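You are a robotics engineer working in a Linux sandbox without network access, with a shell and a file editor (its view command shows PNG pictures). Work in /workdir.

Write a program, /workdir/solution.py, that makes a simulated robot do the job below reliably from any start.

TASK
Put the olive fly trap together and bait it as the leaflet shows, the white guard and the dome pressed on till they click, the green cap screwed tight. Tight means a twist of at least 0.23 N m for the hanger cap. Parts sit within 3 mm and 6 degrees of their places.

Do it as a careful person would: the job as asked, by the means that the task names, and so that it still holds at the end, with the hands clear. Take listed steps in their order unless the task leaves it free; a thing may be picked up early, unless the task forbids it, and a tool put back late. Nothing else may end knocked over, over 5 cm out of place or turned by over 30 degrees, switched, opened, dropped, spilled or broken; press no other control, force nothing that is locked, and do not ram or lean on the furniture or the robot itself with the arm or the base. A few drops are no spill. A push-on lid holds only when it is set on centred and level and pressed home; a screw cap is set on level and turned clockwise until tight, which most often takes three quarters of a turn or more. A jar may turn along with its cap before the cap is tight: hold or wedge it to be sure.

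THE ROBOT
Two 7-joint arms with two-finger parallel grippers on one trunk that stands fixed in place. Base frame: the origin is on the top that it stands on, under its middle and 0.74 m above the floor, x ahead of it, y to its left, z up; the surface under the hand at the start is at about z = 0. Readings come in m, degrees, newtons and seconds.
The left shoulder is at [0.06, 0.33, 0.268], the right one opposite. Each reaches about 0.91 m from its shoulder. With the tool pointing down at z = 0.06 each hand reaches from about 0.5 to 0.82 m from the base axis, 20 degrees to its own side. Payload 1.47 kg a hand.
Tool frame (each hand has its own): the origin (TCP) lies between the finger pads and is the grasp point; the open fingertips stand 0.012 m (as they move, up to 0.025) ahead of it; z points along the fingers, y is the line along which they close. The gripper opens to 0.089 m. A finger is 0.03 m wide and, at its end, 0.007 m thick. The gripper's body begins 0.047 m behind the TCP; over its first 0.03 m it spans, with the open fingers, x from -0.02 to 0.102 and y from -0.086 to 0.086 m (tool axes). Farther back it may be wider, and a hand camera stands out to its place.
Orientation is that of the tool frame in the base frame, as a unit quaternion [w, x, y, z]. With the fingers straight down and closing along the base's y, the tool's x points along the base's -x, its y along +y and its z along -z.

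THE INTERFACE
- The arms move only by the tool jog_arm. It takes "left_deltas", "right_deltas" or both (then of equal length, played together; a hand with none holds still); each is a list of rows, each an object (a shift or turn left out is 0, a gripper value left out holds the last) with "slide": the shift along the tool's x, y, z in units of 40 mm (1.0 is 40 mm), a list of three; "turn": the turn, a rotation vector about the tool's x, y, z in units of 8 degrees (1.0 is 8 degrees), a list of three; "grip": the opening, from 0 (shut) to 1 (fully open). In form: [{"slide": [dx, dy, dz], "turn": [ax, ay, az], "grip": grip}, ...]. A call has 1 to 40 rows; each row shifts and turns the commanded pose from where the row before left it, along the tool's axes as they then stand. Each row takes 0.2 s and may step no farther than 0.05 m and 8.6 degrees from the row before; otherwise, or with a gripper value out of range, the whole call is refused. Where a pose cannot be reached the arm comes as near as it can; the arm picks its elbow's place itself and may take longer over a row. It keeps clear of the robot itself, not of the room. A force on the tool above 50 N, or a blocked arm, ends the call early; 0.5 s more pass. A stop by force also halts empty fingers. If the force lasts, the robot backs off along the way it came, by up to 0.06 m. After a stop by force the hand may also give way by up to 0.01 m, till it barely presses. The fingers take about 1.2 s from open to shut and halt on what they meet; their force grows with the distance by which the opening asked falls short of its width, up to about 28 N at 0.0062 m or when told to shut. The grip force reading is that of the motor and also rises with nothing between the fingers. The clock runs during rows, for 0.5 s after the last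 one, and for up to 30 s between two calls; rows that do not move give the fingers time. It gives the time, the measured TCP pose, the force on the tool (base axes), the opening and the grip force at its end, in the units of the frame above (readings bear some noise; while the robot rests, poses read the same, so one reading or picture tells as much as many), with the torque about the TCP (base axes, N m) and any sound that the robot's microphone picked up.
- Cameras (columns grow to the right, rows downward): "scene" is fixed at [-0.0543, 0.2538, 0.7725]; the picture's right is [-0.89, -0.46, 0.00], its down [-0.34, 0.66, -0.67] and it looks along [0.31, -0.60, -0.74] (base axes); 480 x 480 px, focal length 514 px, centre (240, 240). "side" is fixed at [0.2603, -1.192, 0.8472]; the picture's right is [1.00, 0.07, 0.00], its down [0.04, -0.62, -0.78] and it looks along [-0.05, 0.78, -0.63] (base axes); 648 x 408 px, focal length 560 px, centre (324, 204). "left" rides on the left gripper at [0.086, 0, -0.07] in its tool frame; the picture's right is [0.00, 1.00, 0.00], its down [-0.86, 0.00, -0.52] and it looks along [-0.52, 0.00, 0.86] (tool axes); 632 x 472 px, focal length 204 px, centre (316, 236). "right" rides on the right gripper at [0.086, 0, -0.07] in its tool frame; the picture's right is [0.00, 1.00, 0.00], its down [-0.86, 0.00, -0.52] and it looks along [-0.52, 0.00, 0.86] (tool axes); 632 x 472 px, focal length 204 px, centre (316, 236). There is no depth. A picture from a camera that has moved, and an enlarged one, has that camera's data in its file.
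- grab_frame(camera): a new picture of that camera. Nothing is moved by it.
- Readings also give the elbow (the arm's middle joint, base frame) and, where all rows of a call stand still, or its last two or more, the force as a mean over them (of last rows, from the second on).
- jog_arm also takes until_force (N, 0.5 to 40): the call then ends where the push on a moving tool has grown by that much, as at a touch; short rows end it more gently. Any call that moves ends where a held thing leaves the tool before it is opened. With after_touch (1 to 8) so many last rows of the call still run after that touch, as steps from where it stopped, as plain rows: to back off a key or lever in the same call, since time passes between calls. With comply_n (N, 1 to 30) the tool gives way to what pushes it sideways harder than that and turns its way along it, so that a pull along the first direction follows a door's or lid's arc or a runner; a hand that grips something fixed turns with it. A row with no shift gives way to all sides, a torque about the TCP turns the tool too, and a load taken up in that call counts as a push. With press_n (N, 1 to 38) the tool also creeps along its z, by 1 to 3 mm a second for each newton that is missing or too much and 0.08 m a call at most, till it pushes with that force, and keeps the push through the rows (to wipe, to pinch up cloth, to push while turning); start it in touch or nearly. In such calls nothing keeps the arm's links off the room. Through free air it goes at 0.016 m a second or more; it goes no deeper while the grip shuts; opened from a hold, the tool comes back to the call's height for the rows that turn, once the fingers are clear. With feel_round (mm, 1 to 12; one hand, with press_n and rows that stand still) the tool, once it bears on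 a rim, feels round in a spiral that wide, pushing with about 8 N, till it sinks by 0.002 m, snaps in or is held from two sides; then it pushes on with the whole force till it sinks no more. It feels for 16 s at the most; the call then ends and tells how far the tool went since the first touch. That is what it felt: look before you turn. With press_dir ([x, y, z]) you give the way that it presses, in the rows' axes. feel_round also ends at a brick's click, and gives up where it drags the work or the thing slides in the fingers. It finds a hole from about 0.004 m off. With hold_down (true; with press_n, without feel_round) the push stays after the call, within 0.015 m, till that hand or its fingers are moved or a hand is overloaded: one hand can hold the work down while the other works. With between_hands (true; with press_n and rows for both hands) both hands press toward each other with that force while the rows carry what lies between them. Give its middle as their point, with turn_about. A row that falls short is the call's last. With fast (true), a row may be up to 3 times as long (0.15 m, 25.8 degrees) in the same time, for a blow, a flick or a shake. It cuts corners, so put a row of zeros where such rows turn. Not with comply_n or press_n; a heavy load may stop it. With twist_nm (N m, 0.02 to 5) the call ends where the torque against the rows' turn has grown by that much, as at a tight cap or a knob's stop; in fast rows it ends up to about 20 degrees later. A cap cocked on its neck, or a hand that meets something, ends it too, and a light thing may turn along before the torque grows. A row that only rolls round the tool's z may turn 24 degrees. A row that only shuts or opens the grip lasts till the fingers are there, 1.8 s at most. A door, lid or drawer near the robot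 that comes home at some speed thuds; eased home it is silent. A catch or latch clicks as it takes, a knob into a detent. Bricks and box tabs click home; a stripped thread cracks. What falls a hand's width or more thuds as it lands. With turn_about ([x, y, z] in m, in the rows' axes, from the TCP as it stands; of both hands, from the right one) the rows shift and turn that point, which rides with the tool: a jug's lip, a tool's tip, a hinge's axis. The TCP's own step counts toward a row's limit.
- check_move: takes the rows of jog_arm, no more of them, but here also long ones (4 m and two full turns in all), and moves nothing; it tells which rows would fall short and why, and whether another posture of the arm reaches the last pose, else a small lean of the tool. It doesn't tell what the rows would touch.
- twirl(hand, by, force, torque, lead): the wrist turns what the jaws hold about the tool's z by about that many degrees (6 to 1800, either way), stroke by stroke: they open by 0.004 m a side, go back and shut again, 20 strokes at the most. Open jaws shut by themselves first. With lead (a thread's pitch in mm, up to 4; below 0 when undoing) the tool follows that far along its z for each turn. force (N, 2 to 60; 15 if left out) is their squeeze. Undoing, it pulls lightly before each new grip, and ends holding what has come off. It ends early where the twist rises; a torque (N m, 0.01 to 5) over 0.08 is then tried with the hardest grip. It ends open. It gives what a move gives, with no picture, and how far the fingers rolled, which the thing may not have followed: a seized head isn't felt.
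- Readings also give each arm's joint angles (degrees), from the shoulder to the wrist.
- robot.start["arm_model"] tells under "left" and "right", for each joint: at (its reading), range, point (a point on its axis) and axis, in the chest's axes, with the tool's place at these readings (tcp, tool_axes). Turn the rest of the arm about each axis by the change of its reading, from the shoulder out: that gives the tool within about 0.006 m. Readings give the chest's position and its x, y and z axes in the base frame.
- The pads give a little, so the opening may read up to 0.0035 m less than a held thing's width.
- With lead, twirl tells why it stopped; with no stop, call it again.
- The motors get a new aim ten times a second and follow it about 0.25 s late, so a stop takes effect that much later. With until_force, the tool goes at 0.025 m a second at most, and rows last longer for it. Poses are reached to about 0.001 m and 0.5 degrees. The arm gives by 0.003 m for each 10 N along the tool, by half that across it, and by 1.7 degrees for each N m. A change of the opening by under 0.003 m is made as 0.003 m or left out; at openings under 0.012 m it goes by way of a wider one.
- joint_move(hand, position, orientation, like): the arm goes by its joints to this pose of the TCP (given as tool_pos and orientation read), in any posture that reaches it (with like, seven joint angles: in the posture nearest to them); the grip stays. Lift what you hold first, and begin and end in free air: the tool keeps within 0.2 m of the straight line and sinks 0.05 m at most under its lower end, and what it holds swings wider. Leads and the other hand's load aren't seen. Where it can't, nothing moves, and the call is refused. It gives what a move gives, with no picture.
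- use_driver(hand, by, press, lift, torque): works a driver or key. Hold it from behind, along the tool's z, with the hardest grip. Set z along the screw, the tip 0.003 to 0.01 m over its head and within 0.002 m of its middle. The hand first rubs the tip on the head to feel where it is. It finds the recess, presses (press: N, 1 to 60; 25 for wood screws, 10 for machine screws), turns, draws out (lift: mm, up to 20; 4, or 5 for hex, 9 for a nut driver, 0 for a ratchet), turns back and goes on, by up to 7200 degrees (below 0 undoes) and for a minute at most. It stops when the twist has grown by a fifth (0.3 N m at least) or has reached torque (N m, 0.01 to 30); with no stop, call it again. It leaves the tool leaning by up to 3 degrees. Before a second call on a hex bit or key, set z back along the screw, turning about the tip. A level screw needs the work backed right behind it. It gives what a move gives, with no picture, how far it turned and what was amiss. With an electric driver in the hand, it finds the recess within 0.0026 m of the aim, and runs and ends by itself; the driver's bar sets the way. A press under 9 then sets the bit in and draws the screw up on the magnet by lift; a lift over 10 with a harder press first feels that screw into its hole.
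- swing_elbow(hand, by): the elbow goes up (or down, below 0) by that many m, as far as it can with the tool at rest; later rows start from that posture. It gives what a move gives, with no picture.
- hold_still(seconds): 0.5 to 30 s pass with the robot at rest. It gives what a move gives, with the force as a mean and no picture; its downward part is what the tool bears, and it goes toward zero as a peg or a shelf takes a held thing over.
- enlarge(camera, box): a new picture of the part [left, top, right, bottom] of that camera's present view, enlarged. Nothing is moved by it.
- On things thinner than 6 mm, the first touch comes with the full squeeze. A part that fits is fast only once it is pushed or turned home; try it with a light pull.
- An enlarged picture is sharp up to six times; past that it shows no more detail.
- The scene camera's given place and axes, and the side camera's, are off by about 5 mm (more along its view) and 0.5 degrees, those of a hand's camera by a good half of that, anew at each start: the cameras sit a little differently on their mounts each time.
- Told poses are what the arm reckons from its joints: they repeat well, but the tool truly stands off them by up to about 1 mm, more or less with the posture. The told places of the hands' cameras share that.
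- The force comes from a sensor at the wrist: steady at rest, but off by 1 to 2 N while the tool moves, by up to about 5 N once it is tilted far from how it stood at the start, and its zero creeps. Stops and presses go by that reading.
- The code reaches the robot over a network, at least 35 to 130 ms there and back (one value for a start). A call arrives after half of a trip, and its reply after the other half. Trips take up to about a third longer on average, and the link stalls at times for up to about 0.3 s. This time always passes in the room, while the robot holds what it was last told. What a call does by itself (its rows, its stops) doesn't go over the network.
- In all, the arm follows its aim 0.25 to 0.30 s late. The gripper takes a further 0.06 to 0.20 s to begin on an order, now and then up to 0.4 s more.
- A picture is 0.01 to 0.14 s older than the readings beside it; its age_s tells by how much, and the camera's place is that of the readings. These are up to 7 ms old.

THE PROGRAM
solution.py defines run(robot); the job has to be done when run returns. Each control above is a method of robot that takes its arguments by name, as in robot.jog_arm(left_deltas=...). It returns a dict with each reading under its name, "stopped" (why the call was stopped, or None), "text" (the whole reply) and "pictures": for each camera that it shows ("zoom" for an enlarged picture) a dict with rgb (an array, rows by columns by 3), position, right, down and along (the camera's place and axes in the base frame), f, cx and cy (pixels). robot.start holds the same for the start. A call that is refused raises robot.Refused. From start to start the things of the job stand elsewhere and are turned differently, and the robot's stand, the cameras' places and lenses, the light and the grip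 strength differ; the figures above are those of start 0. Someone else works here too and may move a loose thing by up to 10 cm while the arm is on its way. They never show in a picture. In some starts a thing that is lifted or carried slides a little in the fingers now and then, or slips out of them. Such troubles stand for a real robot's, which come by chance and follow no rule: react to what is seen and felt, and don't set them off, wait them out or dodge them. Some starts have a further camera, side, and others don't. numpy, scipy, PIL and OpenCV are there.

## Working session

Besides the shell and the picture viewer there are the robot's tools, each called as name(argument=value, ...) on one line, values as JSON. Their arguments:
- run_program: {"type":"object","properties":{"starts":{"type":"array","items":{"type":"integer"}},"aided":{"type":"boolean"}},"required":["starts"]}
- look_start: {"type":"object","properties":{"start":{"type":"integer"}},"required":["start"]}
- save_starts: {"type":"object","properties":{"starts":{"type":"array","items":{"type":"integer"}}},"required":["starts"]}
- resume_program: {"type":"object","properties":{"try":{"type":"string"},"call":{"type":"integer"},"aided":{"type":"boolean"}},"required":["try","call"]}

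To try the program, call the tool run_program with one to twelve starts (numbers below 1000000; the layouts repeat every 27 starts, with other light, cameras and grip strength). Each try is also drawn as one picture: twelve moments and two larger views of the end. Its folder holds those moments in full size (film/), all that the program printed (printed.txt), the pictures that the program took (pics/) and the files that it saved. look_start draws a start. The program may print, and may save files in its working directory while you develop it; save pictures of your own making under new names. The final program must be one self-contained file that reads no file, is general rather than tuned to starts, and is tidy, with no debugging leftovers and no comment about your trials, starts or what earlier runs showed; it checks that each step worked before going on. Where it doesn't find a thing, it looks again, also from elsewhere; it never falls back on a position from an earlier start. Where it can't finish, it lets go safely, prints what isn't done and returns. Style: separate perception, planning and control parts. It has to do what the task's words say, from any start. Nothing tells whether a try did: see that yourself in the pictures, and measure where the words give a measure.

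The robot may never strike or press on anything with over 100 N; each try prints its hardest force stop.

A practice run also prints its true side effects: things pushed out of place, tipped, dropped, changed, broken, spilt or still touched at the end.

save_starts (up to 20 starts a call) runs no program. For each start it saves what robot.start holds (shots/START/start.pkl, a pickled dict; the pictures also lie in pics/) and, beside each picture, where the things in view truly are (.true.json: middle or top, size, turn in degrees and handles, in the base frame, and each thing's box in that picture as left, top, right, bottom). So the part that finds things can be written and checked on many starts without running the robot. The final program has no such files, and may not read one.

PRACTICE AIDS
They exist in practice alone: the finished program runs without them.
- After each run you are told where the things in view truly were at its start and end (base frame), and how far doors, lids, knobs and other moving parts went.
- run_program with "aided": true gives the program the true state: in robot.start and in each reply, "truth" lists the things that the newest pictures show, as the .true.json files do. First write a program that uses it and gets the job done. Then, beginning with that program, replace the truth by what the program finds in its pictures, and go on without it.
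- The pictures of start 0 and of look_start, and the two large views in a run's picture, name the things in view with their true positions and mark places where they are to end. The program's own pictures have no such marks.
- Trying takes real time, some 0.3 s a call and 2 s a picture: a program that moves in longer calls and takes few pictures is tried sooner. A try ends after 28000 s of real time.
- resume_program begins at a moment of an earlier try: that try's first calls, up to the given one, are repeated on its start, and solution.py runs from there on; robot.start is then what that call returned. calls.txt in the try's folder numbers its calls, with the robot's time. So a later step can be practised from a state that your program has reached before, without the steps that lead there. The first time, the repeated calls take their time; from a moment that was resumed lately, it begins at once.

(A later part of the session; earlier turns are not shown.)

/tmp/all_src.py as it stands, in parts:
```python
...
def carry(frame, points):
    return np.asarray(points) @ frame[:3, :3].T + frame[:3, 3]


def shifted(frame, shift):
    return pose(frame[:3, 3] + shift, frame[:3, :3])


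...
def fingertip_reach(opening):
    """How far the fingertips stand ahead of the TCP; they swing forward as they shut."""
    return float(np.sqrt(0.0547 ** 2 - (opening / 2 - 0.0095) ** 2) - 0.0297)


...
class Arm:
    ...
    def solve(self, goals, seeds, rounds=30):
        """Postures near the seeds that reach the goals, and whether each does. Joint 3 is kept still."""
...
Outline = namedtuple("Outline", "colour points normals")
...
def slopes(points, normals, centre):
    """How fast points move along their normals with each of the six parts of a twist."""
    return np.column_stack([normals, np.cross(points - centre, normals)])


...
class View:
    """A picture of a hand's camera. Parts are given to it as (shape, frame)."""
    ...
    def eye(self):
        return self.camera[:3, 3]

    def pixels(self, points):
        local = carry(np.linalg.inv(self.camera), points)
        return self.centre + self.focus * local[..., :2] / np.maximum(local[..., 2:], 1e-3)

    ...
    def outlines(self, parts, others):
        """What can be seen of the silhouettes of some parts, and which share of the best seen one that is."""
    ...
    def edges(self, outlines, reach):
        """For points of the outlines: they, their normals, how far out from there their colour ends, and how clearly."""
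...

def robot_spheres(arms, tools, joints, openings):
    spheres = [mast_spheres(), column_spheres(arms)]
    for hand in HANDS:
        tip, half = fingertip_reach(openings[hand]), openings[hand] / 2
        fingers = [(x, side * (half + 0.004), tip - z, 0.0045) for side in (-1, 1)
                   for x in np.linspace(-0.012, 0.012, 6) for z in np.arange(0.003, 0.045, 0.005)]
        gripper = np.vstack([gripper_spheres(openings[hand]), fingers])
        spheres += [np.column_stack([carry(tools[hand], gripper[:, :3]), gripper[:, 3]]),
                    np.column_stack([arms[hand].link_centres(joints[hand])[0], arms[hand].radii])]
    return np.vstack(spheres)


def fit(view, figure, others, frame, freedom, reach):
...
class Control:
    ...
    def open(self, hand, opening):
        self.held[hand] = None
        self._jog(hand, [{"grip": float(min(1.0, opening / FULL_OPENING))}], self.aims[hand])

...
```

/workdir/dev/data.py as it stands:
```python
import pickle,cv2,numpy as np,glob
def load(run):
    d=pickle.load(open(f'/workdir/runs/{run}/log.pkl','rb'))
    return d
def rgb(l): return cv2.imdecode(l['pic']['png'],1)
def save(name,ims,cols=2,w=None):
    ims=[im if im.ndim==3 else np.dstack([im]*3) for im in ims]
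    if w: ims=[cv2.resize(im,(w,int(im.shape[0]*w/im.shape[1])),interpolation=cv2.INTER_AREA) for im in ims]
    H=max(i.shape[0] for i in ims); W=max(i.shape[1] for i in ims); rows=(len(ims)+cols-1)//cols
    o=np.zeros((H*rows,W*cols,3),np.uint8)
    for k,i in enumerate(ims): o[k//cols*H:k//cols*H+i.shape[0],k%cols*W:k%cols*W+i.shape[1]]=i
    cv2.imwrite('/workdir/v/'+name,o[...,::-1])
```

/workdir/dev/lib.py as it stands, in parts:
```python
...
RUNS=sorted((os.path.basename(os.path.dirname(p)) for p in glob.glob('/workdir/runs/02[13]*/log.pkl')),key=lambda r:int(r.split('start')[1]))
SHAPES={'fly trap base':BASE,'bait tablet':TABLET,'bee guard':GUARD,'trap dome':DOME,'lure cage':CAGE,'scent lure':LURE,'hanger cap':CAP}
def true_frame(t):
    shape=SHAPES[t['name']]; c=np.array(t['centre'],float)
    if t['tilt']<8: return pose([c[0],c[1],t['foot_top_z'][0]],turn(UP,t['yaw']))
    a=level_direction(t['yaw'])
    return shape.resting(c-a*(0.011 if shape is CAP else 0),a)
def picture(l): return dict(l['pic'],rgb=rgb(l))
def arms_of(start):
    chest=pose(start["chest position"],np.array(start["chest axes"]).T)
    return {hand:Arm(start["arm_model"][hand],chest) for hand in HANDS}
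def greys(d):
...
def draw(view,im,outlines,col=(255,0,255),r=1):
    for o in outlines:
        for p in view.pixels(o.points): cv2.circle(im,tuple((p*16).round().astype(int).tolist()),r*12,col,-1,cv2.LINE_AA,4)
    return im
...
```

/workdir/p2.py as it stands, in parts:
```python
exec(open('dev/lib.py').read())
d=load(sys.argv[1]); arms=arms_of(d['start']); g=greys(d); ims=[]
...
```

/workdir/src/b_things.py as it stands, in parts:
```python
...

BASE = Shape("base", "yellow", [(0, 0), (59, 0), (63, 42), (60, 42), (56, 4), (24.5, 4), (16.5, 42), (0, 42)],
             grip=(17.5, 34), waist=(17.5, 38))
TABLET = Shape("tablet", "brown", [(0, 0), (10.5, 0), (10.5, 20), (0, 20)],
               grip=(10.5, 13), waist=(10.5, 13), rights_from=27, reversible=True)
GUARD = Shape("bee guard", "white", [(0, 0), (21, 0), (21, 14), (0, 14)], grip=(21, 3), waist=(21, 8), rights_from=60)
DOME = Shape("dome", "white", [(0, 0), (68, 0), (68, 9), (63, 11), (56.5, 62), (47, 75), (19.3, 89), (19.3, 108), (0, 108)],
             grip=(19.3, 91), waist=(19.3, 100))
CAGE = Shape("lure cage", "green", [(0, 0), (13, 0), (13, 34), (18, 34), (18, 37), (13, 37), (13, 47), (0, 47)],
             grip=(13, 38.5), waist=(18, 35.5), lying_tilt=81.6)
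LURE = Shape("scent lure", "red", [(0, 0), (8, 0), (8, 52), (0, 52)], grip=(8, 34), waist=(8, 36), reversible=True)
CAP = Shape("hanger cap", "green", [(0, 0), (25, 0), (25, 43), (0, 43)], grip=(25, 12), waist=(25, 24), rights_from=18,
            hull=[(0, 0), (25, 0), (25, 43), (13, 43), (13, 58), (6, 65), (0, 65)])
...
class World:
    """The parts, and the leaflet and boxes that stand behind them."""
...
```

View /workdir/v/a.png

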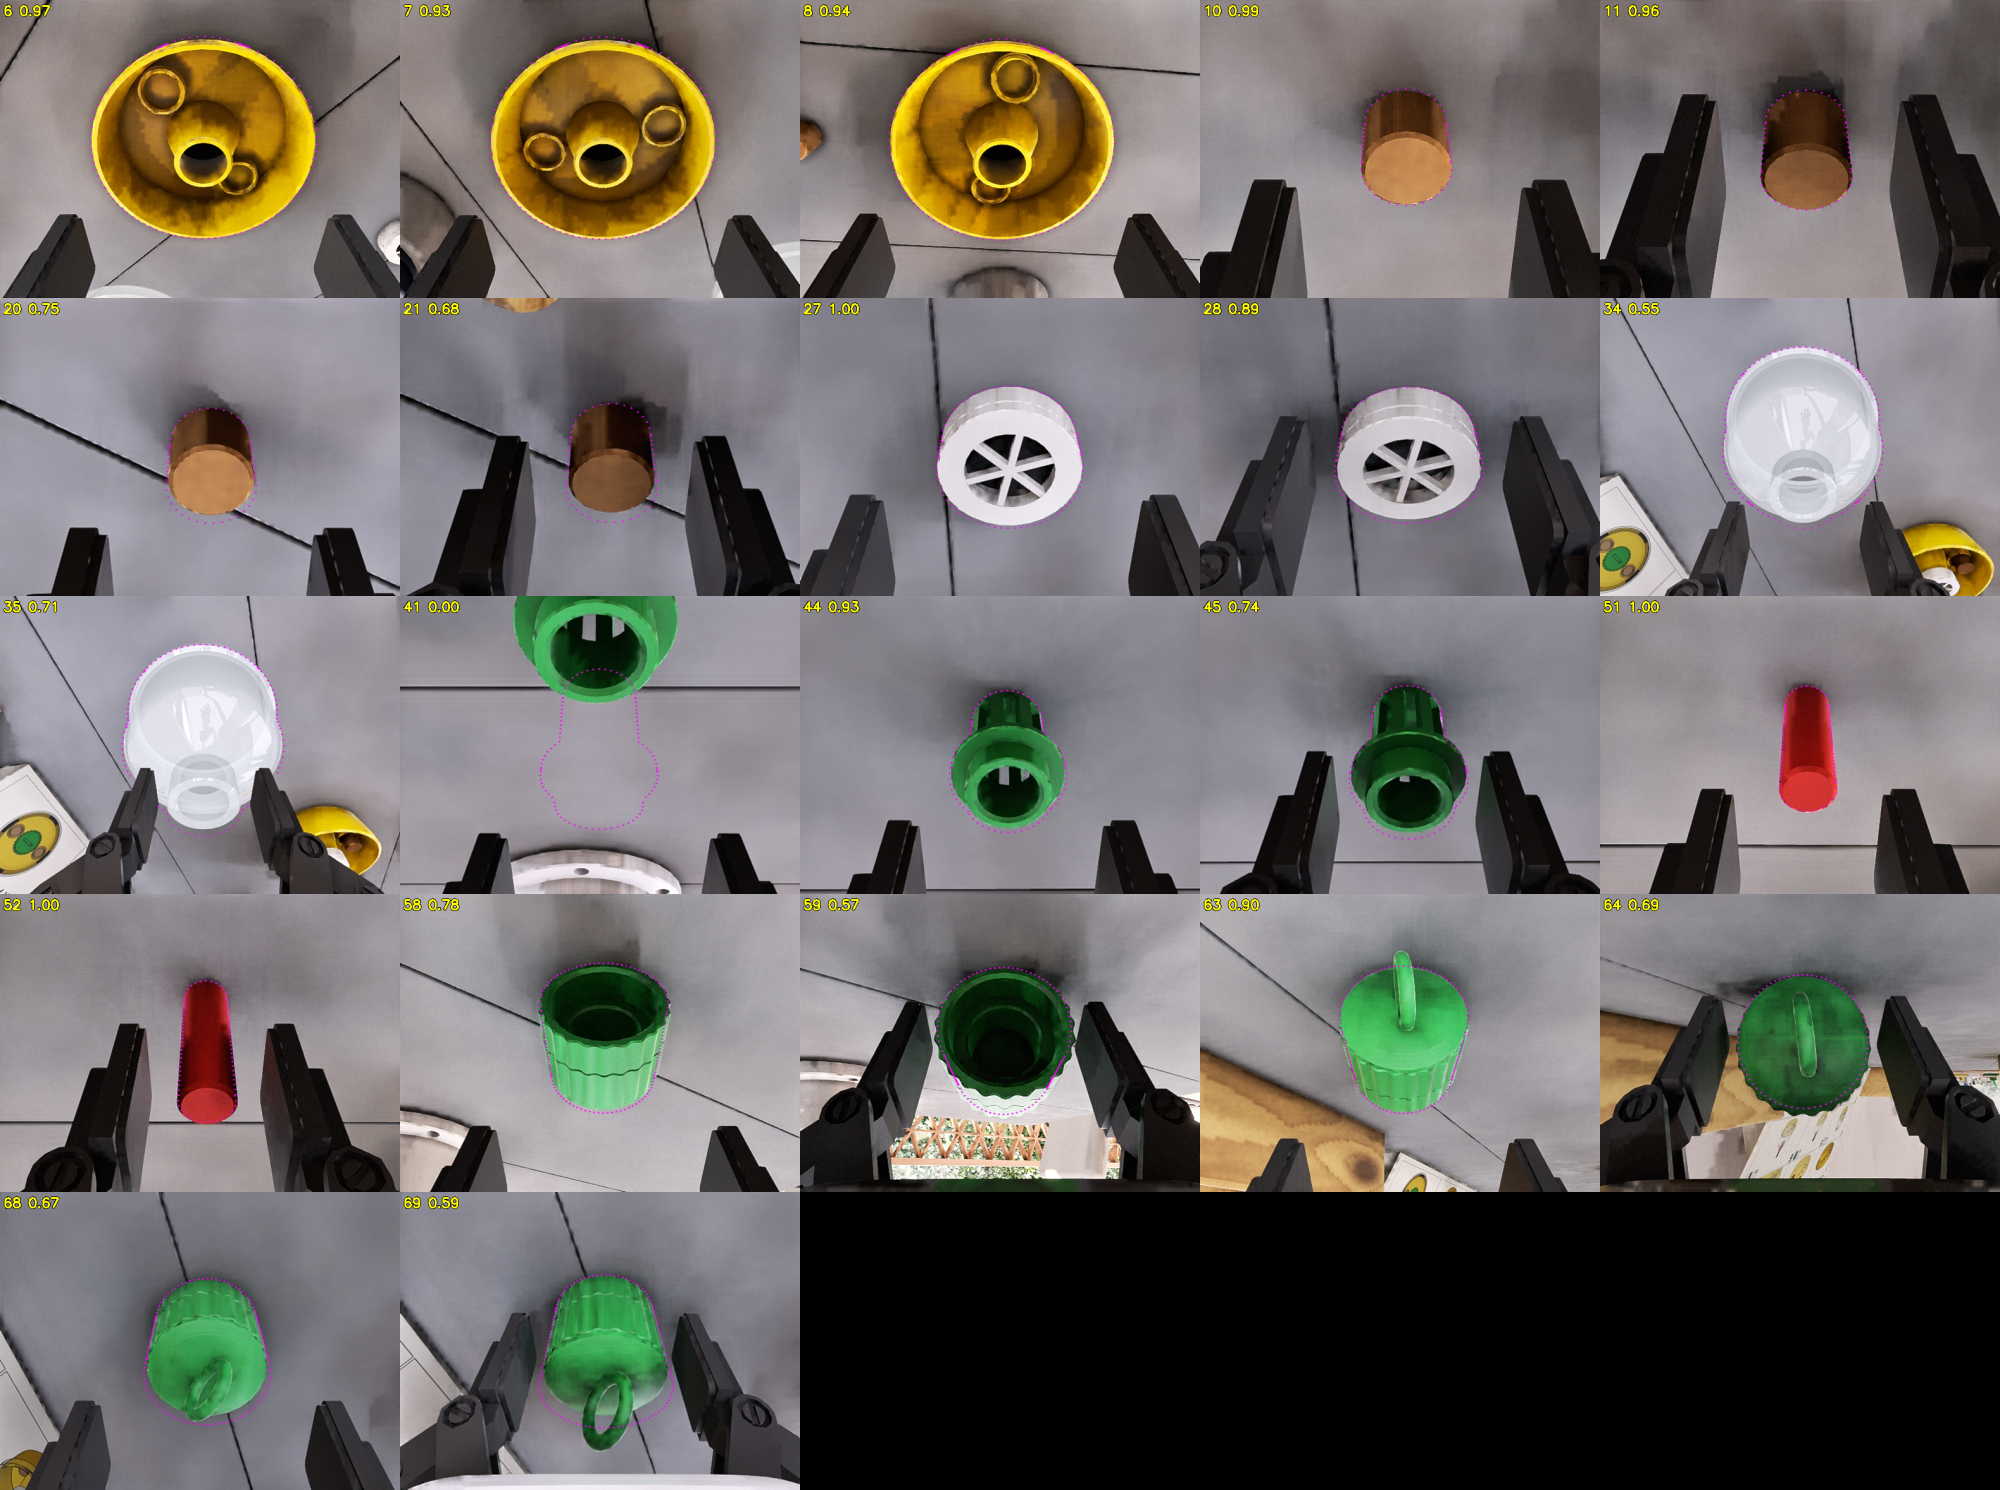

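```bash
cd /workdir; cat > p3.py <<'E'
exec(open('dev/lib.py').read())
# bundle: mounts per start/hand, section vertices
shapes=[t.shape for t in World().things]
SIG=np.array([.003]*3+[np.radians(.35)]*3)
items={}
for run in RUNS:
    d=load(run); arms=arms_of(d['start']); g=greys(d)
    for i,l in enumerate(d['log']):
        if l['tag'] not in('watch','trap','sits'): continue
        if l['tag']=='watch':
            k=l['thing']; F=l['frames'][k]
            if F is None or k==0: continue
            c=[t for t in l['truth'] if SHAPES.get(t['name']) is shapes[k] and np.linalg.norm(carry(F,[0,0,shapes[k].top/2])-t['centre'])<0.004]
            if not c or (c[0]['tilt']>2 and shapes[k] is not CAP): continue
            if c[0]['tilt']>2 and any(m.get('load') and m['load'][0]==k for m in d['log'][:i]): continue
            parts=[(shapes[k],true_frame(c[0]))]; others=[]
        else:
            if l['tag']=='sits' and l['thing']>5 and i>20: continue
            ts=[t for t in l['truth'] if t['name'] in SHAPES and t['tilt']<2]
            b=[t for t in ts if t['name']=='fly trap base' and t['foot_top_z'][0]<0.001]
            if not b: continue
            parts=[(SHAPES[t['name']],true_frame(t)) for t in ts if np.linalg.norm(np.array(t['centre'][:2])-b[0]['centre'][:2])<0.05 and (l['seated'][shapes.index(SHAPES[t['name']])] or t is b[0] or l['tag']=='sits') and 'tablet' not in t['name']]
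            others=[(shapes[l['load'][0]],l['tools'][l['hand']]@l['load'][1])] if l.get('load') else []
        if len(items.get((run,l['hand']),[]))>34: continue
        items.setdefault((run,l['hand']),[]).append((dict(l['pic']),g[l['hand']],robot_spheres(arms,l['tools'],l['joints'],l['openings']),parts,others,l['tag']))
pickle.dump({k:[(a,b,c,[(s.name,f) for s,f in p],[(s.name,f) for s,f in o],t) for a,b,c,p,o,t in v] for k,v in items.items()},open('/tmp/items.pkl','wb'))
print({k:len(v) for k,v in items.items()})
E
python p3.py
cat > p4.py <<'E'
exec(open('dev/lib.py').read())
items=pickle.load(open('/tmp/items.pkl','rb'))
BY={s.name:s for s in SHAPES.values()}
SIG=np.array([.003]*3+[np.radians(.35)]*3)
index={}; n=0
for s in BY.values():
    index[s.name]=n; n+=2*len(s.section)
mounts=pickle.load(open('/tmp/mounts.pkl','rb')) if os.path.exists('/tmp/mounts.pkl') else {}
H=np.zeros((n,n)); G=np.zeros(n); stats={}
for key,its in items.items():
    if len(its)<5: continue
    views=[View(dict(p,rgb=cv2.imdecode(p['png'],1)),g,r) for p,g,r,_,_,_ in its]
    m=mounts.get(key,np.zeros(6))/SIG; sh=np.zeros((len(its),3))
    for span in ((0.008,0.005,0.003,0.002,0.002) if key not in mounts else (0.003,0.002,0.002)):
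        rows=[];offs=[];ws=[];S=[];who=[]
        for j,(v,(_,_,_,parts,others,tag)) in enumerate(zip(views,its)):
            v.mount=m*SIG; C=v.camera
            P=[(BY[a],shifted(f,sh[j]*[.0005,.0005,.0003])) for a,f in parts]; O=[(BY[a],f) for a,f in others]
            for q,(s,f) in enumerate(P):
                o,_=v.outlines([(s,f)],P[:q]+P[q+1:]+O)
                p,nn,off,w=v.edges(o,span)
                if not len(p): continue
                A=np.zeros((len(p),6+3*len(its))); sl=slopes(p,nn,C[:3,3])
                A[:,:6]=-np.hstack([sl[:,:3]@C[:3,:3],sl[:,3:]@C[:3,:3]])*SIG
                A[:,6+3*j:9+3*j]=nn*[.0005,.0005,.0003]
                loc=carry(np.linalg.inv(f),p); ln=nn@f[:3,:3]; r=np.hypot(loc[:,0],loc[:,1]); flat=np.column_stack([r,loc[:,2]])
                st,sp=s.section[:-1],np.diff(s.section,axis=0); shr=np.clip(((flat[:,None]-st)*sp).sum(-1)/(sp**2).sum(-1),0,1)
                k=np.linalg.norm(flat[:,None]-st-shr[...,None]*sp,axis=-1).argmin(1); shr=shr[np.arange(len(k)),k]
                B=np.zeros((len(p),n)); nr=(ln[:,:2]*loc[:,:2]).sum(1)/r; a=np.arange(len(p))
                for kk,ww in ((k,1-shr),(k+1,shr)):
                    B[a,index[s.name]+2*kk]+=nr*ww; B[a,index[s.name]+2*kk+1]+=ln[:,2]*ww
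                rows.append(A);offs.append(off);ws.append(w*20/max(len(p),40));S.append(B); who+=[s.name]*len(p)
        A=np.vstack(rows);off=np.concatenate(offs);w=np.concatenate(ws);B=np.vstack(S)
        x=np.zeros(A.shape[1]); so=np.r_[m,sh.ravel()]; sc=span/5
        for wd in (6,4,3,2,2):
            t=w/sc**2/(1+((off-A@x)/(wd*sc))**2)**2
            N=(A.T*t)@A+np.eye(len(x)); x=np.linalg.solve(N,A.T@(t*off)-so)
        m=m+x[:6]; sh=sh+x[6:].reshape(-1,3)
    mounts[key]=m*SIG; res=off-A@x
    AB=(A.T*t)@B; H+=(B.T*t)@B-AB.T@np.linalg.solve(N,AB); G+=B.T@(t*res)
    for nm in set(who): stats.setdefault(nm,[]).append(res[(np.array(who)==nm)&(w>0)])
    print(key,len(its),(m*SIG*np.r_[[1000]*3,[57.3]*3]).round(2),'shift rms',(sh.std(0)*[.5,.5,.3]).round(2),flush=True)
pickle.dump(mounts,open('/tmp/mounts.pkl','wb'))
prior=np.full(n,0.001); 
for s in BY.values():
    prior[index[s.name]+1:index[s.name]+2*len(s.section):2]=np.where(s.section[:,1]==0,0.0001,0.0005)
x=np.linalg.solve(H+np.diag(prior**-2),G); sd=np.sqrt(np.diag(np.linalg.inv(H+np.diag(prior**-2))))
for s in BY.values():
    i=index[s.name]; print(s.name,'median abs res',round(np.median(np.abs(np.concatenate(stats[s.name])))*1000,2))
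    for k,(r,z) in enumerate(s.section*1000):
        if r: print('    (%.1f,%.1f) -> (%.2f,%.2f) sd %.2f %.2f'%(r,z,r+x[i+2*k]*1000,z+x[i+2*k+1]*1000,sd[i+2*k]*1000,sd[i+2*k+1]*1000))
print('mean mount',(np.mean(list(mounts.values()),0)*np.r_[[1000]*3,[57.3]*3]).round(2),(np.std(list(mounts.values()),0)*np.r_[[1000]*3,[57.3]*3]).round(2))
E
sed -i 's/\[(0, 0), (10.5, 0), (10.5, 20), (0, 20)\]/[(0, 0), (9.5, 0), (10.5, 1), (10.5, 19), (9.5, 20), (0, 20)]/' src/b_things.py
rm -f /tmp/mounts.pkl; time python p4.py
```

```text
{('023_start0', 'right'): 20, ('023_start0', 'left'): 20, ('021_start1', 'left'): 26, ('021_start1', 'right'): 11, ('021_start2', 'right'): 19, ('021_start2', 'left'): 16, ('023_start3', 'left'): 18, ('023_start3', 'right'): 13, ('023_start4', 'left'): 21, ('023_start4', 'right'): 19, ('023_start5', 'right'): 13, ('023_start5', 'left'): 22, ('021_start6', 'right'): 19, ('021_start6', 'left'): 30, ('023_start7', 'left'): 14, ('023_start7', 'right'): 23, ('023_start8', 'left'): 24, ('023_start8', 'right'): 13, ('023_start9', 'right'): 4, ('023_start10', 'left'): 7, ('023_start11', 'right'): 24, ('023_start11', 'left'): 23, ('023_start12', 'left'): 19, ('023_start12', 'right'): 23, ('023_start13', 'right'): 34, ('023_start29', 'right'): 22, ('023_start29', 'left'): 24}
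('023_start0', 'right') 20 [ 0.87  1.08 -3.11 -0.18 -0.12 -0.05] shift rms [0.59 0.64 0.53]
('023_start0', 'left') 20 [ 3.18  0.96 -8.28 -0.25  0.04 -0.21] shift rms [0.65 0.65 0.46]
('021_start1', 'left') 26 [ 0.21 -2.26 -0.51 -0.32 -0.17  0.19] shift rms [0.75 0.73 0.55]
('021_start1', 'right') 11 [ 2.94 -0.32 -7.93 -0.22  0.21  0.02] shift rms [0.88 0.63 0.52]
('021_start2', 'right') 19 [-0.41 -3.52 -5.76  0.03 -0.04 -0.09] shift rms [0.75 0.7  0.58]
('021_start2', 'left') 16 [ 1.2   0.79 -0.06 -0.35  0.11  0.05] shift rms [0.4  0.84 0.46]
('023_start3', 'left') 18 [ 2.12  0.94 -3.84  0.11  0.28  0.03] shift rms [0.5  0.82 0.55]
('023_start3', 'right') 13 [ 0.07 -3.61 -4.68 -0.06  0.24 -0.06] shift rms [0.69 0.61 0.52]
('023_start4', 'left') 21 [ 1.25 -1.68 -6.95  0.01  0.5  -0.03] shift rms [0.52 0.97 0.58]
('023_start4', 'right') 19 [ 1.77 -1.15  1.16 -0.4  -0.08  0.05] shift rms [0.84 0.74 0.52]
('023_start5', 'right') 13 [-1.4   0.85  0.98 -0.24  0.24  0.25] shift rms [0.93 0.69 0.54]
('023_start5', 'left') 22 [-0.51 -1.91 -7.58  0.15 -0.07 -0.01] shift rms [0.58 0.79 0.49]
('021_start6', 'right') 19 [ 0.68  2.25 -5.   -0.42  0.06  0.05] shift rms [0.76 0.85 0.46]
('021_start6', 'left') 30 [ 1.4   1.25 -7.13 -0.02  0.03  0.21] shift rms [0.44 0.61 0.41]
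('023_start7', 'left') 14 [-1.86  0.31  0.06 -0.24  0.24 -0.  ] shift rms [0.68 0.83 0.55]
('023_start7', 'right') 23 [-2.05 -1.03  0.48 -0.29 -0.35  0.2 ] shift rms [0.58 0.63 0.51]
('023_start8', 'left') 24 [-0.22 -1.03 -3.31 -0.34 -0.17 -0.17] shift rms [0.37 0.86 0.52]
('023_start8', 'right') 13 [ 2.61  0.92  4.58 -0.01  0.08 -0.28] shift rms [0.71 0.49 0.33]
('023_start10', 'left') 7 [ 2.04 -0.14 -5.32 -1.06  0.08 -0.08] shift rms [0.49 0.72 0.37]
('023_start11', 'right') 24 [ 1.69 -3.33 -1.52 -0.42 -0.12 -0.24] shift rms [0.71 0.69 0.48]
('023_start11', 'left') 23 [ 0.15  2.23 -4.92 -0.22  0.32  0.25] shift rms [0.6  0.78 0.5 ]
('023_start12', 'left') 19 [ 1.16 -0.15 -9.65 -0.37 -0.12  0.05] shift rms [0.48 0.69 0.4 ]
('023_start12', 'right') 23 [ 1.4   0.88  2.31 -0.23 -0.27 -0.04] shift rms [0.66 0.69 0.53]
('023_start13', 'right') 34 [-1.04 -1.33 -0.75 -0.15  0.13 -0.19] shift rms [0.52 0.74 0.44]
('023_start29', 'right') 22 [-0.81  2.59 -2.25  0.23 -0.19 -0.32] shift rms [0.48 0.37 0.25]
('023_start29', 'left') 24 [ 0.43 -2.13 -4.6  -0.23 -0.09 -0.01] shift rms [0.74 0.77 0.5 ]
base median abs res 0.41
    (59.0,0.0) -> (59.92,0.07) sd 0.07 0.10
    (63.0,42.0) -> (63.54,36.96) sd 0.05 0.10
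    (60.0,42.0) -> (60.00,42.00) sd 1.00 0.50
    (56.0,4.0) -> (56.00,4.00) sd 1.00 0.50
    (24.5,4.0) -> (24.50,4.00) sd 1.00 0.50
    (16.5,42.0) -> (16.50,42.00) sd 1.00 0.50
tablet median abs res 0.1
    (9.5,0.0) -> (9.62,0.07) sd 0.14 0.09
    (10.5,1.0) -> (10.30,0.78) sd 0.03 0.10
    (10.5,19.0) -> (10.25,19.04) sd 0.03 0.10
    (9.5,20.0) -> (9.49,19.91) sd 0.12 0.12
bee guard median abs res 0.4
    (21.0,0.0) -> (21.07,-0.01) sd 0.04 0.08
    (21.0,14.0) -> (21.16,13.66) sd 0.03 0.10
dome median abs res 0.16
    (68.0,0.0) -> (67.36,0.10) sd 0.07 0.10
    (68.0,9.0) -> (67.40,8.88) sd 0.06 0.21
    (63.0,11.0) -> (63.11,11.00) sd 0.67 0.50
    (56.5,62.0) -> (56.33,61.56) sd 0.07 0.15
    (47.0,75.0) -> (47.46,74.45) sd 0.31 0.38
    (19.3,89.0) -> (19.17,89.00) sd 0.96 0.50
    (19.3,108.0) -> (19.35,107.62) sd 0.23 0.26
lure cage median abs res 0.15
    (13.0,0.0) -> (12.91,0.28) sd 0.05 0.09
    (13.0,34.0) -> (13.01,34.00) sd 0.15 0.50
    (18.0,34.0) -> (17.88,34.21) sd 0.03 0.14
    (18.0,37.0) -> (17.90,36.58) sd 0.03 0.11
    (13.0,37.0) -> (12.57,37.00) sd 0.40 0.50
    (13.0,47.0) -> (12.92,46.74) sd 0.08 0.14
scent lure median abs res 0.25
    (8.0,0.0) -> (8.13,0.13) sd 0.04 0.09
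    (8.0,52.0) -> (8.11,50.95) sd 0.03 0.11
hanger cap median abs res 0.66
    (25.0,0.0) -> (25.16,0.20) sd 0.04 0.09
    (25.0,43.0) -> (24.91,39.53) sd 0.04 0.13
mean mount [ 0.65 -0.33 -3.21 -0.21  0.03 -0.02] [1.4  1.75 3.61 0.25 0.2  0.15]
real	0m20.785s
user	0m30.819s
sys	0m0.840s
```

```bash
cd /workdir; python - <<'E'
s=open('src/b_things.py').read()
s=s.replace("[(0, 0), (59, 0), (63, 42), (60, 42), (56, 4)","[(0, 0), (60, 0), (63.5, 36.5), (60.5, 36.5), (56, 4)")
s=s.replace("(9.5, 0), (10.5, 1), (10.5, 19), (9.5, 20)","(9.5, 0), (10.3, 1), (10.3, 19), (9.5, 20)")
s=s.replace("(68, 0), (68, 9)","(67.4, 0), (67.4, 9)")
s=s.replace("[(0, 0), (25, 0), (25, 43), (0, 43)], grip","[(0, 0), (25, 0), (25, 39), (0, 39)], grip")
s=s.replace("[(0, 0), (8, 0), (8, 52), (0, 52)]","[(0, 0), (7.2, 0), (8, 1), (8, 51), (7.2, 52), (0, 52)]")
open('src/b_things.py','w').write(s)
E
python p4.py | tail -42
```

```text
('023_start13', 'right') 34 [-0.88 -1.03  1.28  0.05  0.08 -0.14] shift rms [0.22 0.41 0.18]
('023_start29', 'right') 22 [-0.76  1.82 -1.17  0.04 -0.19 -0.35] shift rms [0.4  0.3  0.19]
('023_start29', 'left') 24 [ 0.46 -1.57 -1.59  0.26 -0.1  -0.03] shift rms [0.27 0.27 0.16]
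base median abs res 0.16
    (60.0,0.0) -> (60.02,0.10) sd 0.06 0.10
    (63.5,36.5) -> (63.64,36.08) sd 0.05 0.09
    (60.5,36.5) -> (60.50,36.50) sd 1.00 0.50
    (56.0,4.0) -> (56.00,4.00) sd 1.00 0.50
    (24.5,4.0) -> (24.50,4.00) sd 1.00 0.50
    (16.5,42.0) -> (16.50,42.00) sd 1.00 0.50
tablet median abs res 0.07
    (9.5,0.0) -> (9.82,0.06) sd 0.10 0.09
    (10.3,1.0) -> (10.28,0.65) sd 0.03 0.11
    (10.3,19.0) -> (10.22,18.86) sd 0.03 0.10
    (9.5,20.0) -> (9.59,19.67) sd 0.09 0.10
bee guard median abs res 0.11
    (21.0,0.0) -> (21.07,0.07) sd 0.04 0.08
    (21.0,14.0) -> (21.14,13.57) sd 0.03 0.09
dome median abs res 0.13
    (67.4,0.0) -> (67.31,0.07) sd 0.06 0.10
    (67.4,9.0) -> (67.36,8.52) sd 0.06 0.21
    (63.0,11.0) -> (63.30,11.01) sd 0.45 0.50
    (56.5,62.0) -> (56.33,61.38) sd 0.06 0.14
    (47.0,75.0) -> (47.37,74.33) sd 0.29 0.35
    (19.3,89.0) -> (19.21,89.00) sd 0.97 0.50
    (19.3,108.0) -> (19.41,107.39) sd 0.20 0.22
lure cage median abs res 0.16
    (13.0,0.0) -> (12.92,0.22) sd 0.05 0.09
    (13.0,34.0) -> (12.97,34.00) sd 0.15 0.50
    (18.0,34.0) -> (17.87,34.10) sd 0.03 0.15
    (18.0,37.0) -> (17.89,36.45) sd 0.03 0.11
    (13.0,37.0) -> (12.57,37.00) sd 0.43 0.50
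    (13.0,47.0) -> (12.91,46.58) sd 0.08 0.14
scent lure median abs res 0.13
    (7.2,0.0) -> (7.69,0.01) sd 0.20 0.10
    (8.0,1.0) -> (8.16,0.61) sd 0.04 0.19
    (8.0,51.0) -> (8.10,50.70) sd 0.03 0.12
    (7.2,52.0) -> (7.46,51.59) sd 0.18 0.23
hanger cap median abs res 0.3
    (25.0,0.0) -> (25.22,0.23) sd 0.04 0.08
    (25.0,39.0) -> (25.04,38.13) sd 0.04 0.09
mean mount [ 0.67 -0.1  -0.81  0.09  0.03 -0.01] [1.38 1.6  3.68 0.15 0.19 0.14]
```

```bash
cd /workdir; python - <<'E'
s=open('src/b_things.py').read()
s=s.replace("(63.5, 36.5), (60.5, 36.5)","(63.6, 36), (60.6, 36)")
s=s.replace("(9.5, 0), (10.3, 1), (10.3, 19), (9.5, 20)","(9.7, 0), (10.3, 0.7), (10.3, 18.9), (9.5, 19.8), (0, 19.8)").replace("(0, 19.8), (0, 20)","(0, 19.8)")
s=s.replace("[(0, 0), (21, 0), (21, 14), (0, 14)]","[(0, 0), (21.1, 0), (21.1, 13.6), (0, 13.6)]")
s=s.replace("(67.4, 0), (67.4, 9), (63, 11), (56.5, 62), (47, 75), (19.3, 89), (19.3, 108), (0, 108)","(67.3, 0), (67.3, 8.5), (63.3, 11), (56.3, 61.4), (47.4, 74.3), (19.3, 89), (19.3, 107.5), (0, 107.5)")
s=s.replace("[(0, 0), (25, 0), (25, 39), (0, 39)], grip","[(0, 0), (25.1, 0), (25.1, 38), (0, 38)], grip")
s=s.replace("[(0, 0), (7.2, 0), (8, 1), (8, 51), (7.2, 52), (0, 52)]","[(0, 0), (8.1, 0), (8.1, 50.8), (7.4, 51.7), (0, 51.7)]")
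s=s.replace("(18, 37), (13, 37), (13, 47), (0, 47)","(18, 36.6), (13, 36.6), (13, 46.7), (0, 46.7)")
open('src/b_things.py','w').write(s)
E
python p4.py | tail -66 | cut -c1-120
cat > p5.py <<'E'
exec(open('dev/lib.py').read())
mounts=pickle.load(open('/tmp/mounts.pkl','rb')); ims=[]
shapes=[t.shape for t in World().things]
def circ(r,z,cx=0): a=np.radians(np.arange(0,360,10)); return np.column_stack([cx+r*np.cos(a),r*np.sin(a),0*a+z])/1000
for run,idx in (('023_start5',[6,7,17]),('021_start1',[6,7,8])):
  d=load(run); arms=arms_of(d['start']); g=greys(d)
  for i in idx:
    l=d['log'][i]; v=View(picture(l),g[l['hand']],robot_spheres(arms,l['tools'],l['joints'],l['openings'])); v.mount=mounts[run,l['hand']]
    F=fit(v,[(BASE,np.eye(4))],[],l['frames'][0],np.eye(6)[:2]*.005,0.004)
    im=rgb(l).copy()
    P=np.vstack([circ(63.6,36),circ(60.6,36),circ(16.5,42),circ(13.5,42),circ(56,4),circ(24.5,4)]+[circ(r,9,c) for r in (12,14.5) for c in (41,-41)])
    draw(v,im,[Outline(0,carry(F,P),0)],(0,0,255)); ims.append(im)
save('a.png',ims,3)
E
python p5.py
```

```text
('023_start0', 'right') 20 [ 0.76  0.81 -0.09  0.04 -0.09 -0.01] shift rms [0.39 0.19 0.1 ]
('023_start0', 'left') 20 [ 3.12  1.15 -5.65  0.08  0.07 -0.21] shift rms [0.32 0.25 0.13]
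('021_start1', 'left') 26 [ 0.43 -1.76  2.5   0.06 -0.22  0.15] shift rms [0.35 0.27 0.14]
('021_start1', 'right') 11 [ 3.09 -0.49 -4.89  0.16  0.18  0.03] shift rms [0.23 0.32 0.07]
('021_start2', 'right') 19 [-0.46 -3.58 -3.24  0.23 -0.03 -0.04] shift rms [0.3  0.22 0.17]
('021_start2', 'left') 16 [1.16 0.9  2.84 0.07 0.13 0.02] shift rms [0.39 0.23 0.14]
('023_start3', 'left') 18 [ 2.13  0.57 -0.72  0.35  0.28  0.01] shift rms [0.33 0.31 0.16]
('023_start3', 'right') 13 [ 0.12 -3.12 -2.25  0.39  0.21 -0.04] shift rms [0.37 0.16 0.19]
('023_start4', 'left') 21 [ 1.41 -1.55 -4.3   0.31  0.45 -0.09] shift rms [0.23 0.44 0.1 ]
('023_start4', 'right') 19 [ 1.68 -0.98  4.55 -0.04 -0.05  0.04] shift rms [0.26 0.36 0.12]
('023_start5', 'right') 13 [-1.52  0.35  4.36  0.04  0.28  0.21] shift rms [0.23 0.34 0.08]
('023_start5', 'left') 22 [-0.61 -2.19 -5.13  0.33 -0.03 -0.05] shift rms [0.3  0.39 0.12]
('021_start6', 'right') 19 [ 0.8   1.99 -1.71 -0.16  0.01  0.06] shift rms [0.53 0.55 0.18]
('021_start6', 'left') 30 [ 1.22  1.43 -5.07  0.19  0.1   0.16] shift rms [0.29 0.33 0.13]
('023_start7', 'left') 14 [-1.74  0.64  3.41  0.26  0.21 -0.03] shift rms [0.27 0.22 0.15]
('023_start7', 'right') 23 [-2.08 -1.17  3.12 -0.1  -0.32  0.18] shift rms [0.36 0.29 0.1 ]
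('023_start8', 'left') 24 [-0.26 -0.72 -0.49  0.04 -0.14 -0.11] shift rms [0.25 0.27 0.16]
('023_start8', 'right') 13 [ 2.42  0.95  6.65  0.07  0.13 -0.26] shift rms [0.39 0.33 0.08]
('023_start10', 'left') 7 [ 1.89  2.17 -2.43  0.14  0.13 -0.06] shift rms [0.35 0.29 0.1 ]
('023_start11', 'right') 24 [ 1.86 -2.43  1.49  0.11 -0.21 -0.04] shift rms [0.49 0.37 0.13]
('023_start11', 'left') 23 [ 0.26  2.42 -2.08  0.12  0.28  0.26] shift rms [0.28 0.31 0.12]
('023_start12', 'left') 19 [ 1.1  -0.02 -7.08 -0.07 -0.1  -0.02] shift rms [0.19 0.28 0.16]
('023_start12', 'right') 23 [ 1.4   0.44  5.35  0.07 -0.25 -0.02] shift rms [0.21 0.35 0.09]
('023_start13', 'right') 34 [-0.86 -1.04  1.77  0.1   0.07 -0.13] shift rms [0.25 0.42 0.16]
('023_start29', 'right') 22 [-0.74  1.64 -0.66  0.05 -0.19 -0.33] shift rms [0.38 0.27 0.13]
('023_start29', 'left') 24 [ 0.43 -1.62 -1.4   0.31 -0.09 -0.02] shift rms [0.25 0.28 0.13]
base median abs res 0.15
    (60.0,0.0) -> (59.96,0.11) sd 0.06 0.10
    (63.6,36.0) -> (63.68,35.89) sd 0.05 0.09
    (60.6,36.0) -> (60.60,36.00) sd 1.00 0.50
    (56.0,4.0) -> (56.00,4.00) sd 1.00 0.50
    (24.5,4.0) -> (24.50,4.00) sd 1.00 0.50
    (16.5,42.0) -> (16.50,42.00) sd 1.00 0.50
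tablet median abs res 0.07
    (9.7,0.0) -> (9.95,0.05) sd 0.09 0.08
    (10.3,0.7) -> (10.28,0.48) sd 0.03 0.10
    (10.3,18.9) -> (10.22,18.76) sd 0.03 0.09
    (9.5,19.8) -> (9.54,19.58) sd 0.09 0.11
bee guard median abs res 0.09
    (21.1,0.0) -> (21.12,0.05) sd 0.04 0.08
    (21.1,13.6) -> (21.16,13.42) sd 0.03 0.09
dome median abs res 0.08
    (67.3,0.0) -> (67.37,0.06) sd 0.06 0.10
    (67.3,8.5) -> (67.40,8.20) sd 0.06 0.21
    (63.3,11.0) -> (63.43,11.00) sd 0.38 0.50
    (56.3,61.4) -> (56.40,60.93) sd 0.06 0.14
    (47.4,74.3) -> (47.70,73.77) sd 0.24 0.32
    (19.3,89.0) -> (19.22,89.00) sd 0.97 0.50
    (19.3,107.5) -> (19.46,107.15) sd 0.20 0.22
lure cage median abs res 0.15
    (13.0,0.0) -> (12.95,0.21) sd 0.05 0.09
    (13.0,34.0) -> (12.95,34.00) sd 0.15 0.50
    (18.0,34.0) -> (17.89,34.05) sd 0.03 0.14
    (18.0,36.6) -> (17.91,36.27) sd 0.03 0.11
    (13.0,36.6) -> (12.57,36.60) sd 0.44 0.50
    (13.0,46.7) -> (12.92,46.45) sd 0.08 0.14
scent lure median abs res 0.08
    (8.1,0.0) -> (8.13,0.08) sd 0.04 0.09
    (8.1,50.8) -> (8.14,50.51) sd 0.03 0.11
    (7.4,51.7) -> (7.56,51.33) sd 0.17 0.22
hanger cap median abs res 0.25
    (25.1,0.0) -> (25.26,0.25) sd 0.04 0.08
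    (25.1,38.0) -> (25.11,37.79) sd 0.04 0.09
mean mount [ 0.65 -0.2  -0.43  0.12  0.03 -0.01] [1.38 1.62 3.71 0.14 0.19 0.13]
```

View /workdir/v/a.png

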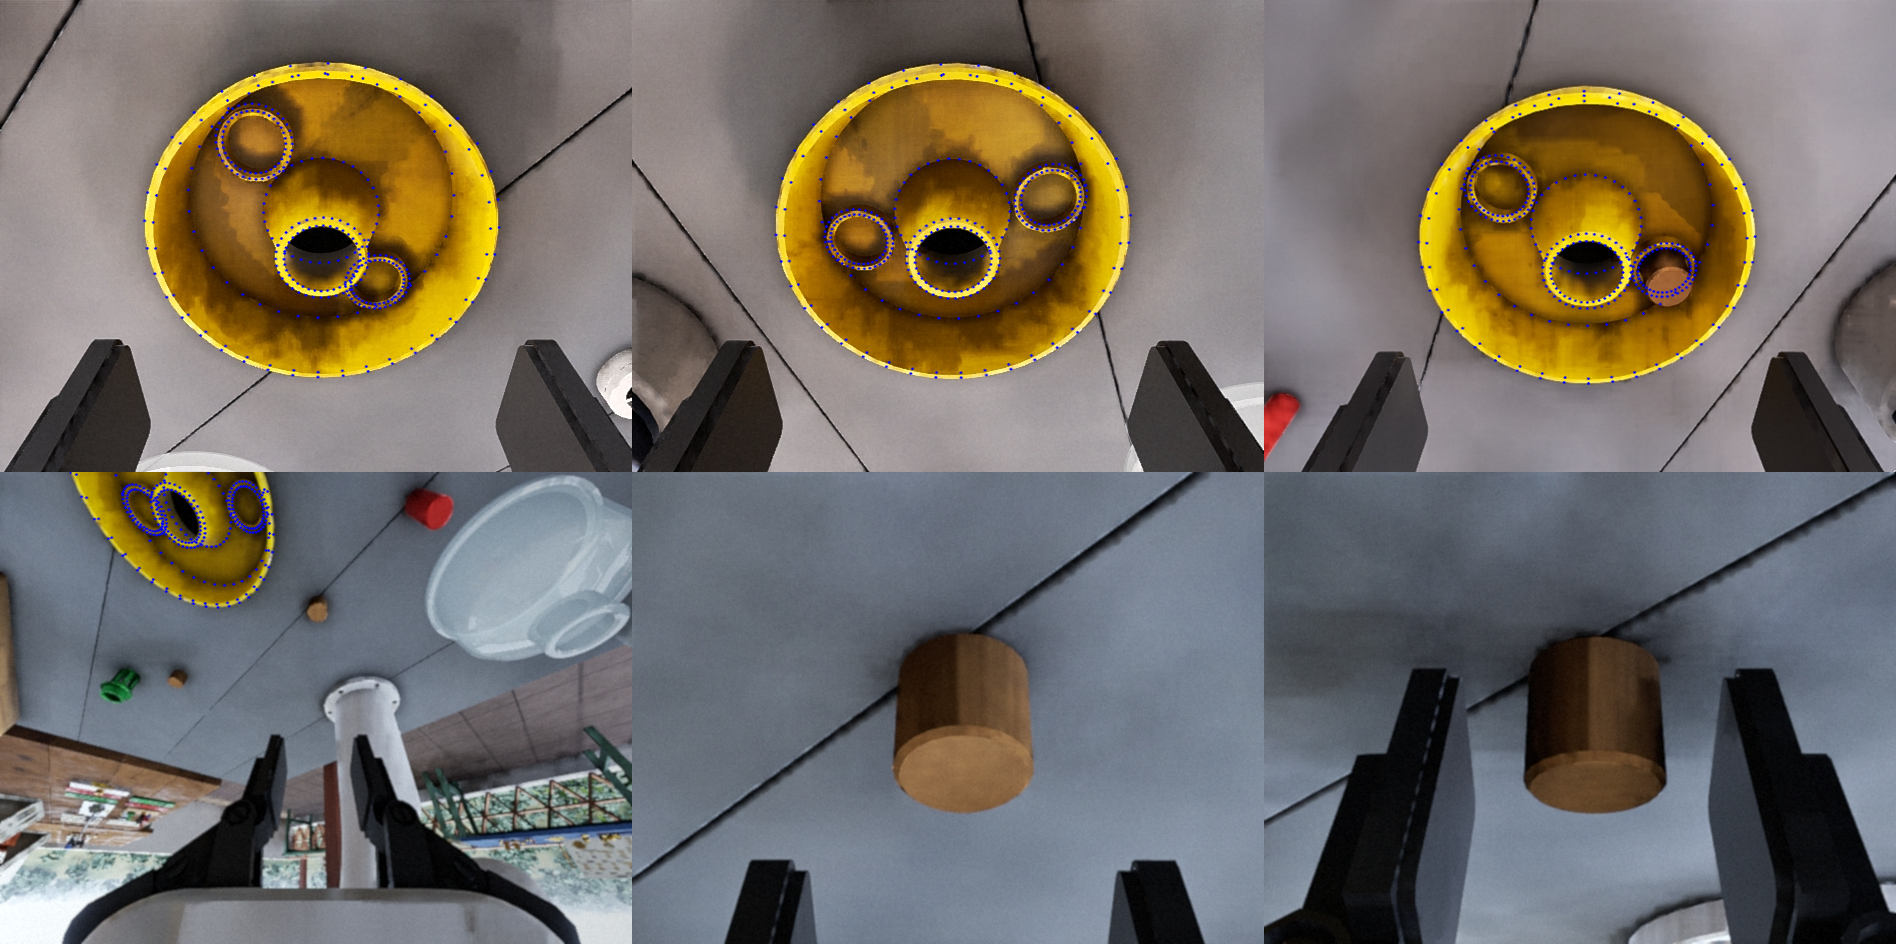

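```bash
cd /workdir; cat > p6.py <<'E'
exec(open('dev/lib.py').read())
mounts=pickle.load(open('/tmp/mounts.pkl','rb')); ims=[]
for run,idx in (('023_start5',[1,4]),('023_start0',[1,4]),('021_start1',[1,4])):
  d=load(run); arms=arms_of(d['start']); g=greys(d)
  for i in idx:
    l=d['log'][i]; v=View(picture(l),g[l['hand']],robot_spheres(arms,l['tools'],l['joints'],l['openings'])); v.mount=mounts[run,l['hand']]
    w=l['openings'][l['hand']]; half=w/2; tip=fingertip_reach(w); print(w,tip)
    im=cv2.resize(rgb(l),None,fx=4,fy=4,interpolation=cv2.INTER_CUBIC)
    for s in(-1,1):
        P=np.array([(0.015,s*(half+.007),tip-.03),(0.015,s*(half+.007),tip),(0.015,s*half,tip),(-0.015,s*half,tip),(-0.015,s*half,tip-.035)])
        cv2.polylines(im,[((v.pixels(carry(l['tools'][l['hand']],P))+.5)*4-.5).round().astype(np.int32)],False,(255,0,0),1)
    ims.append(np.hstack([im[1000:1600,560:1000],im[1000:1600,1530:1970]]))
save('a.png',ims,2)
E
python p6.py
```

```text
0.0888 0.01241982905948218
0.0888 0.01241982905948218
0.0887 0.012461208474141245
0.0887 0.012461208474141245
0.0887 0.012461208474141245
0.0887 0.012461208474141245
```

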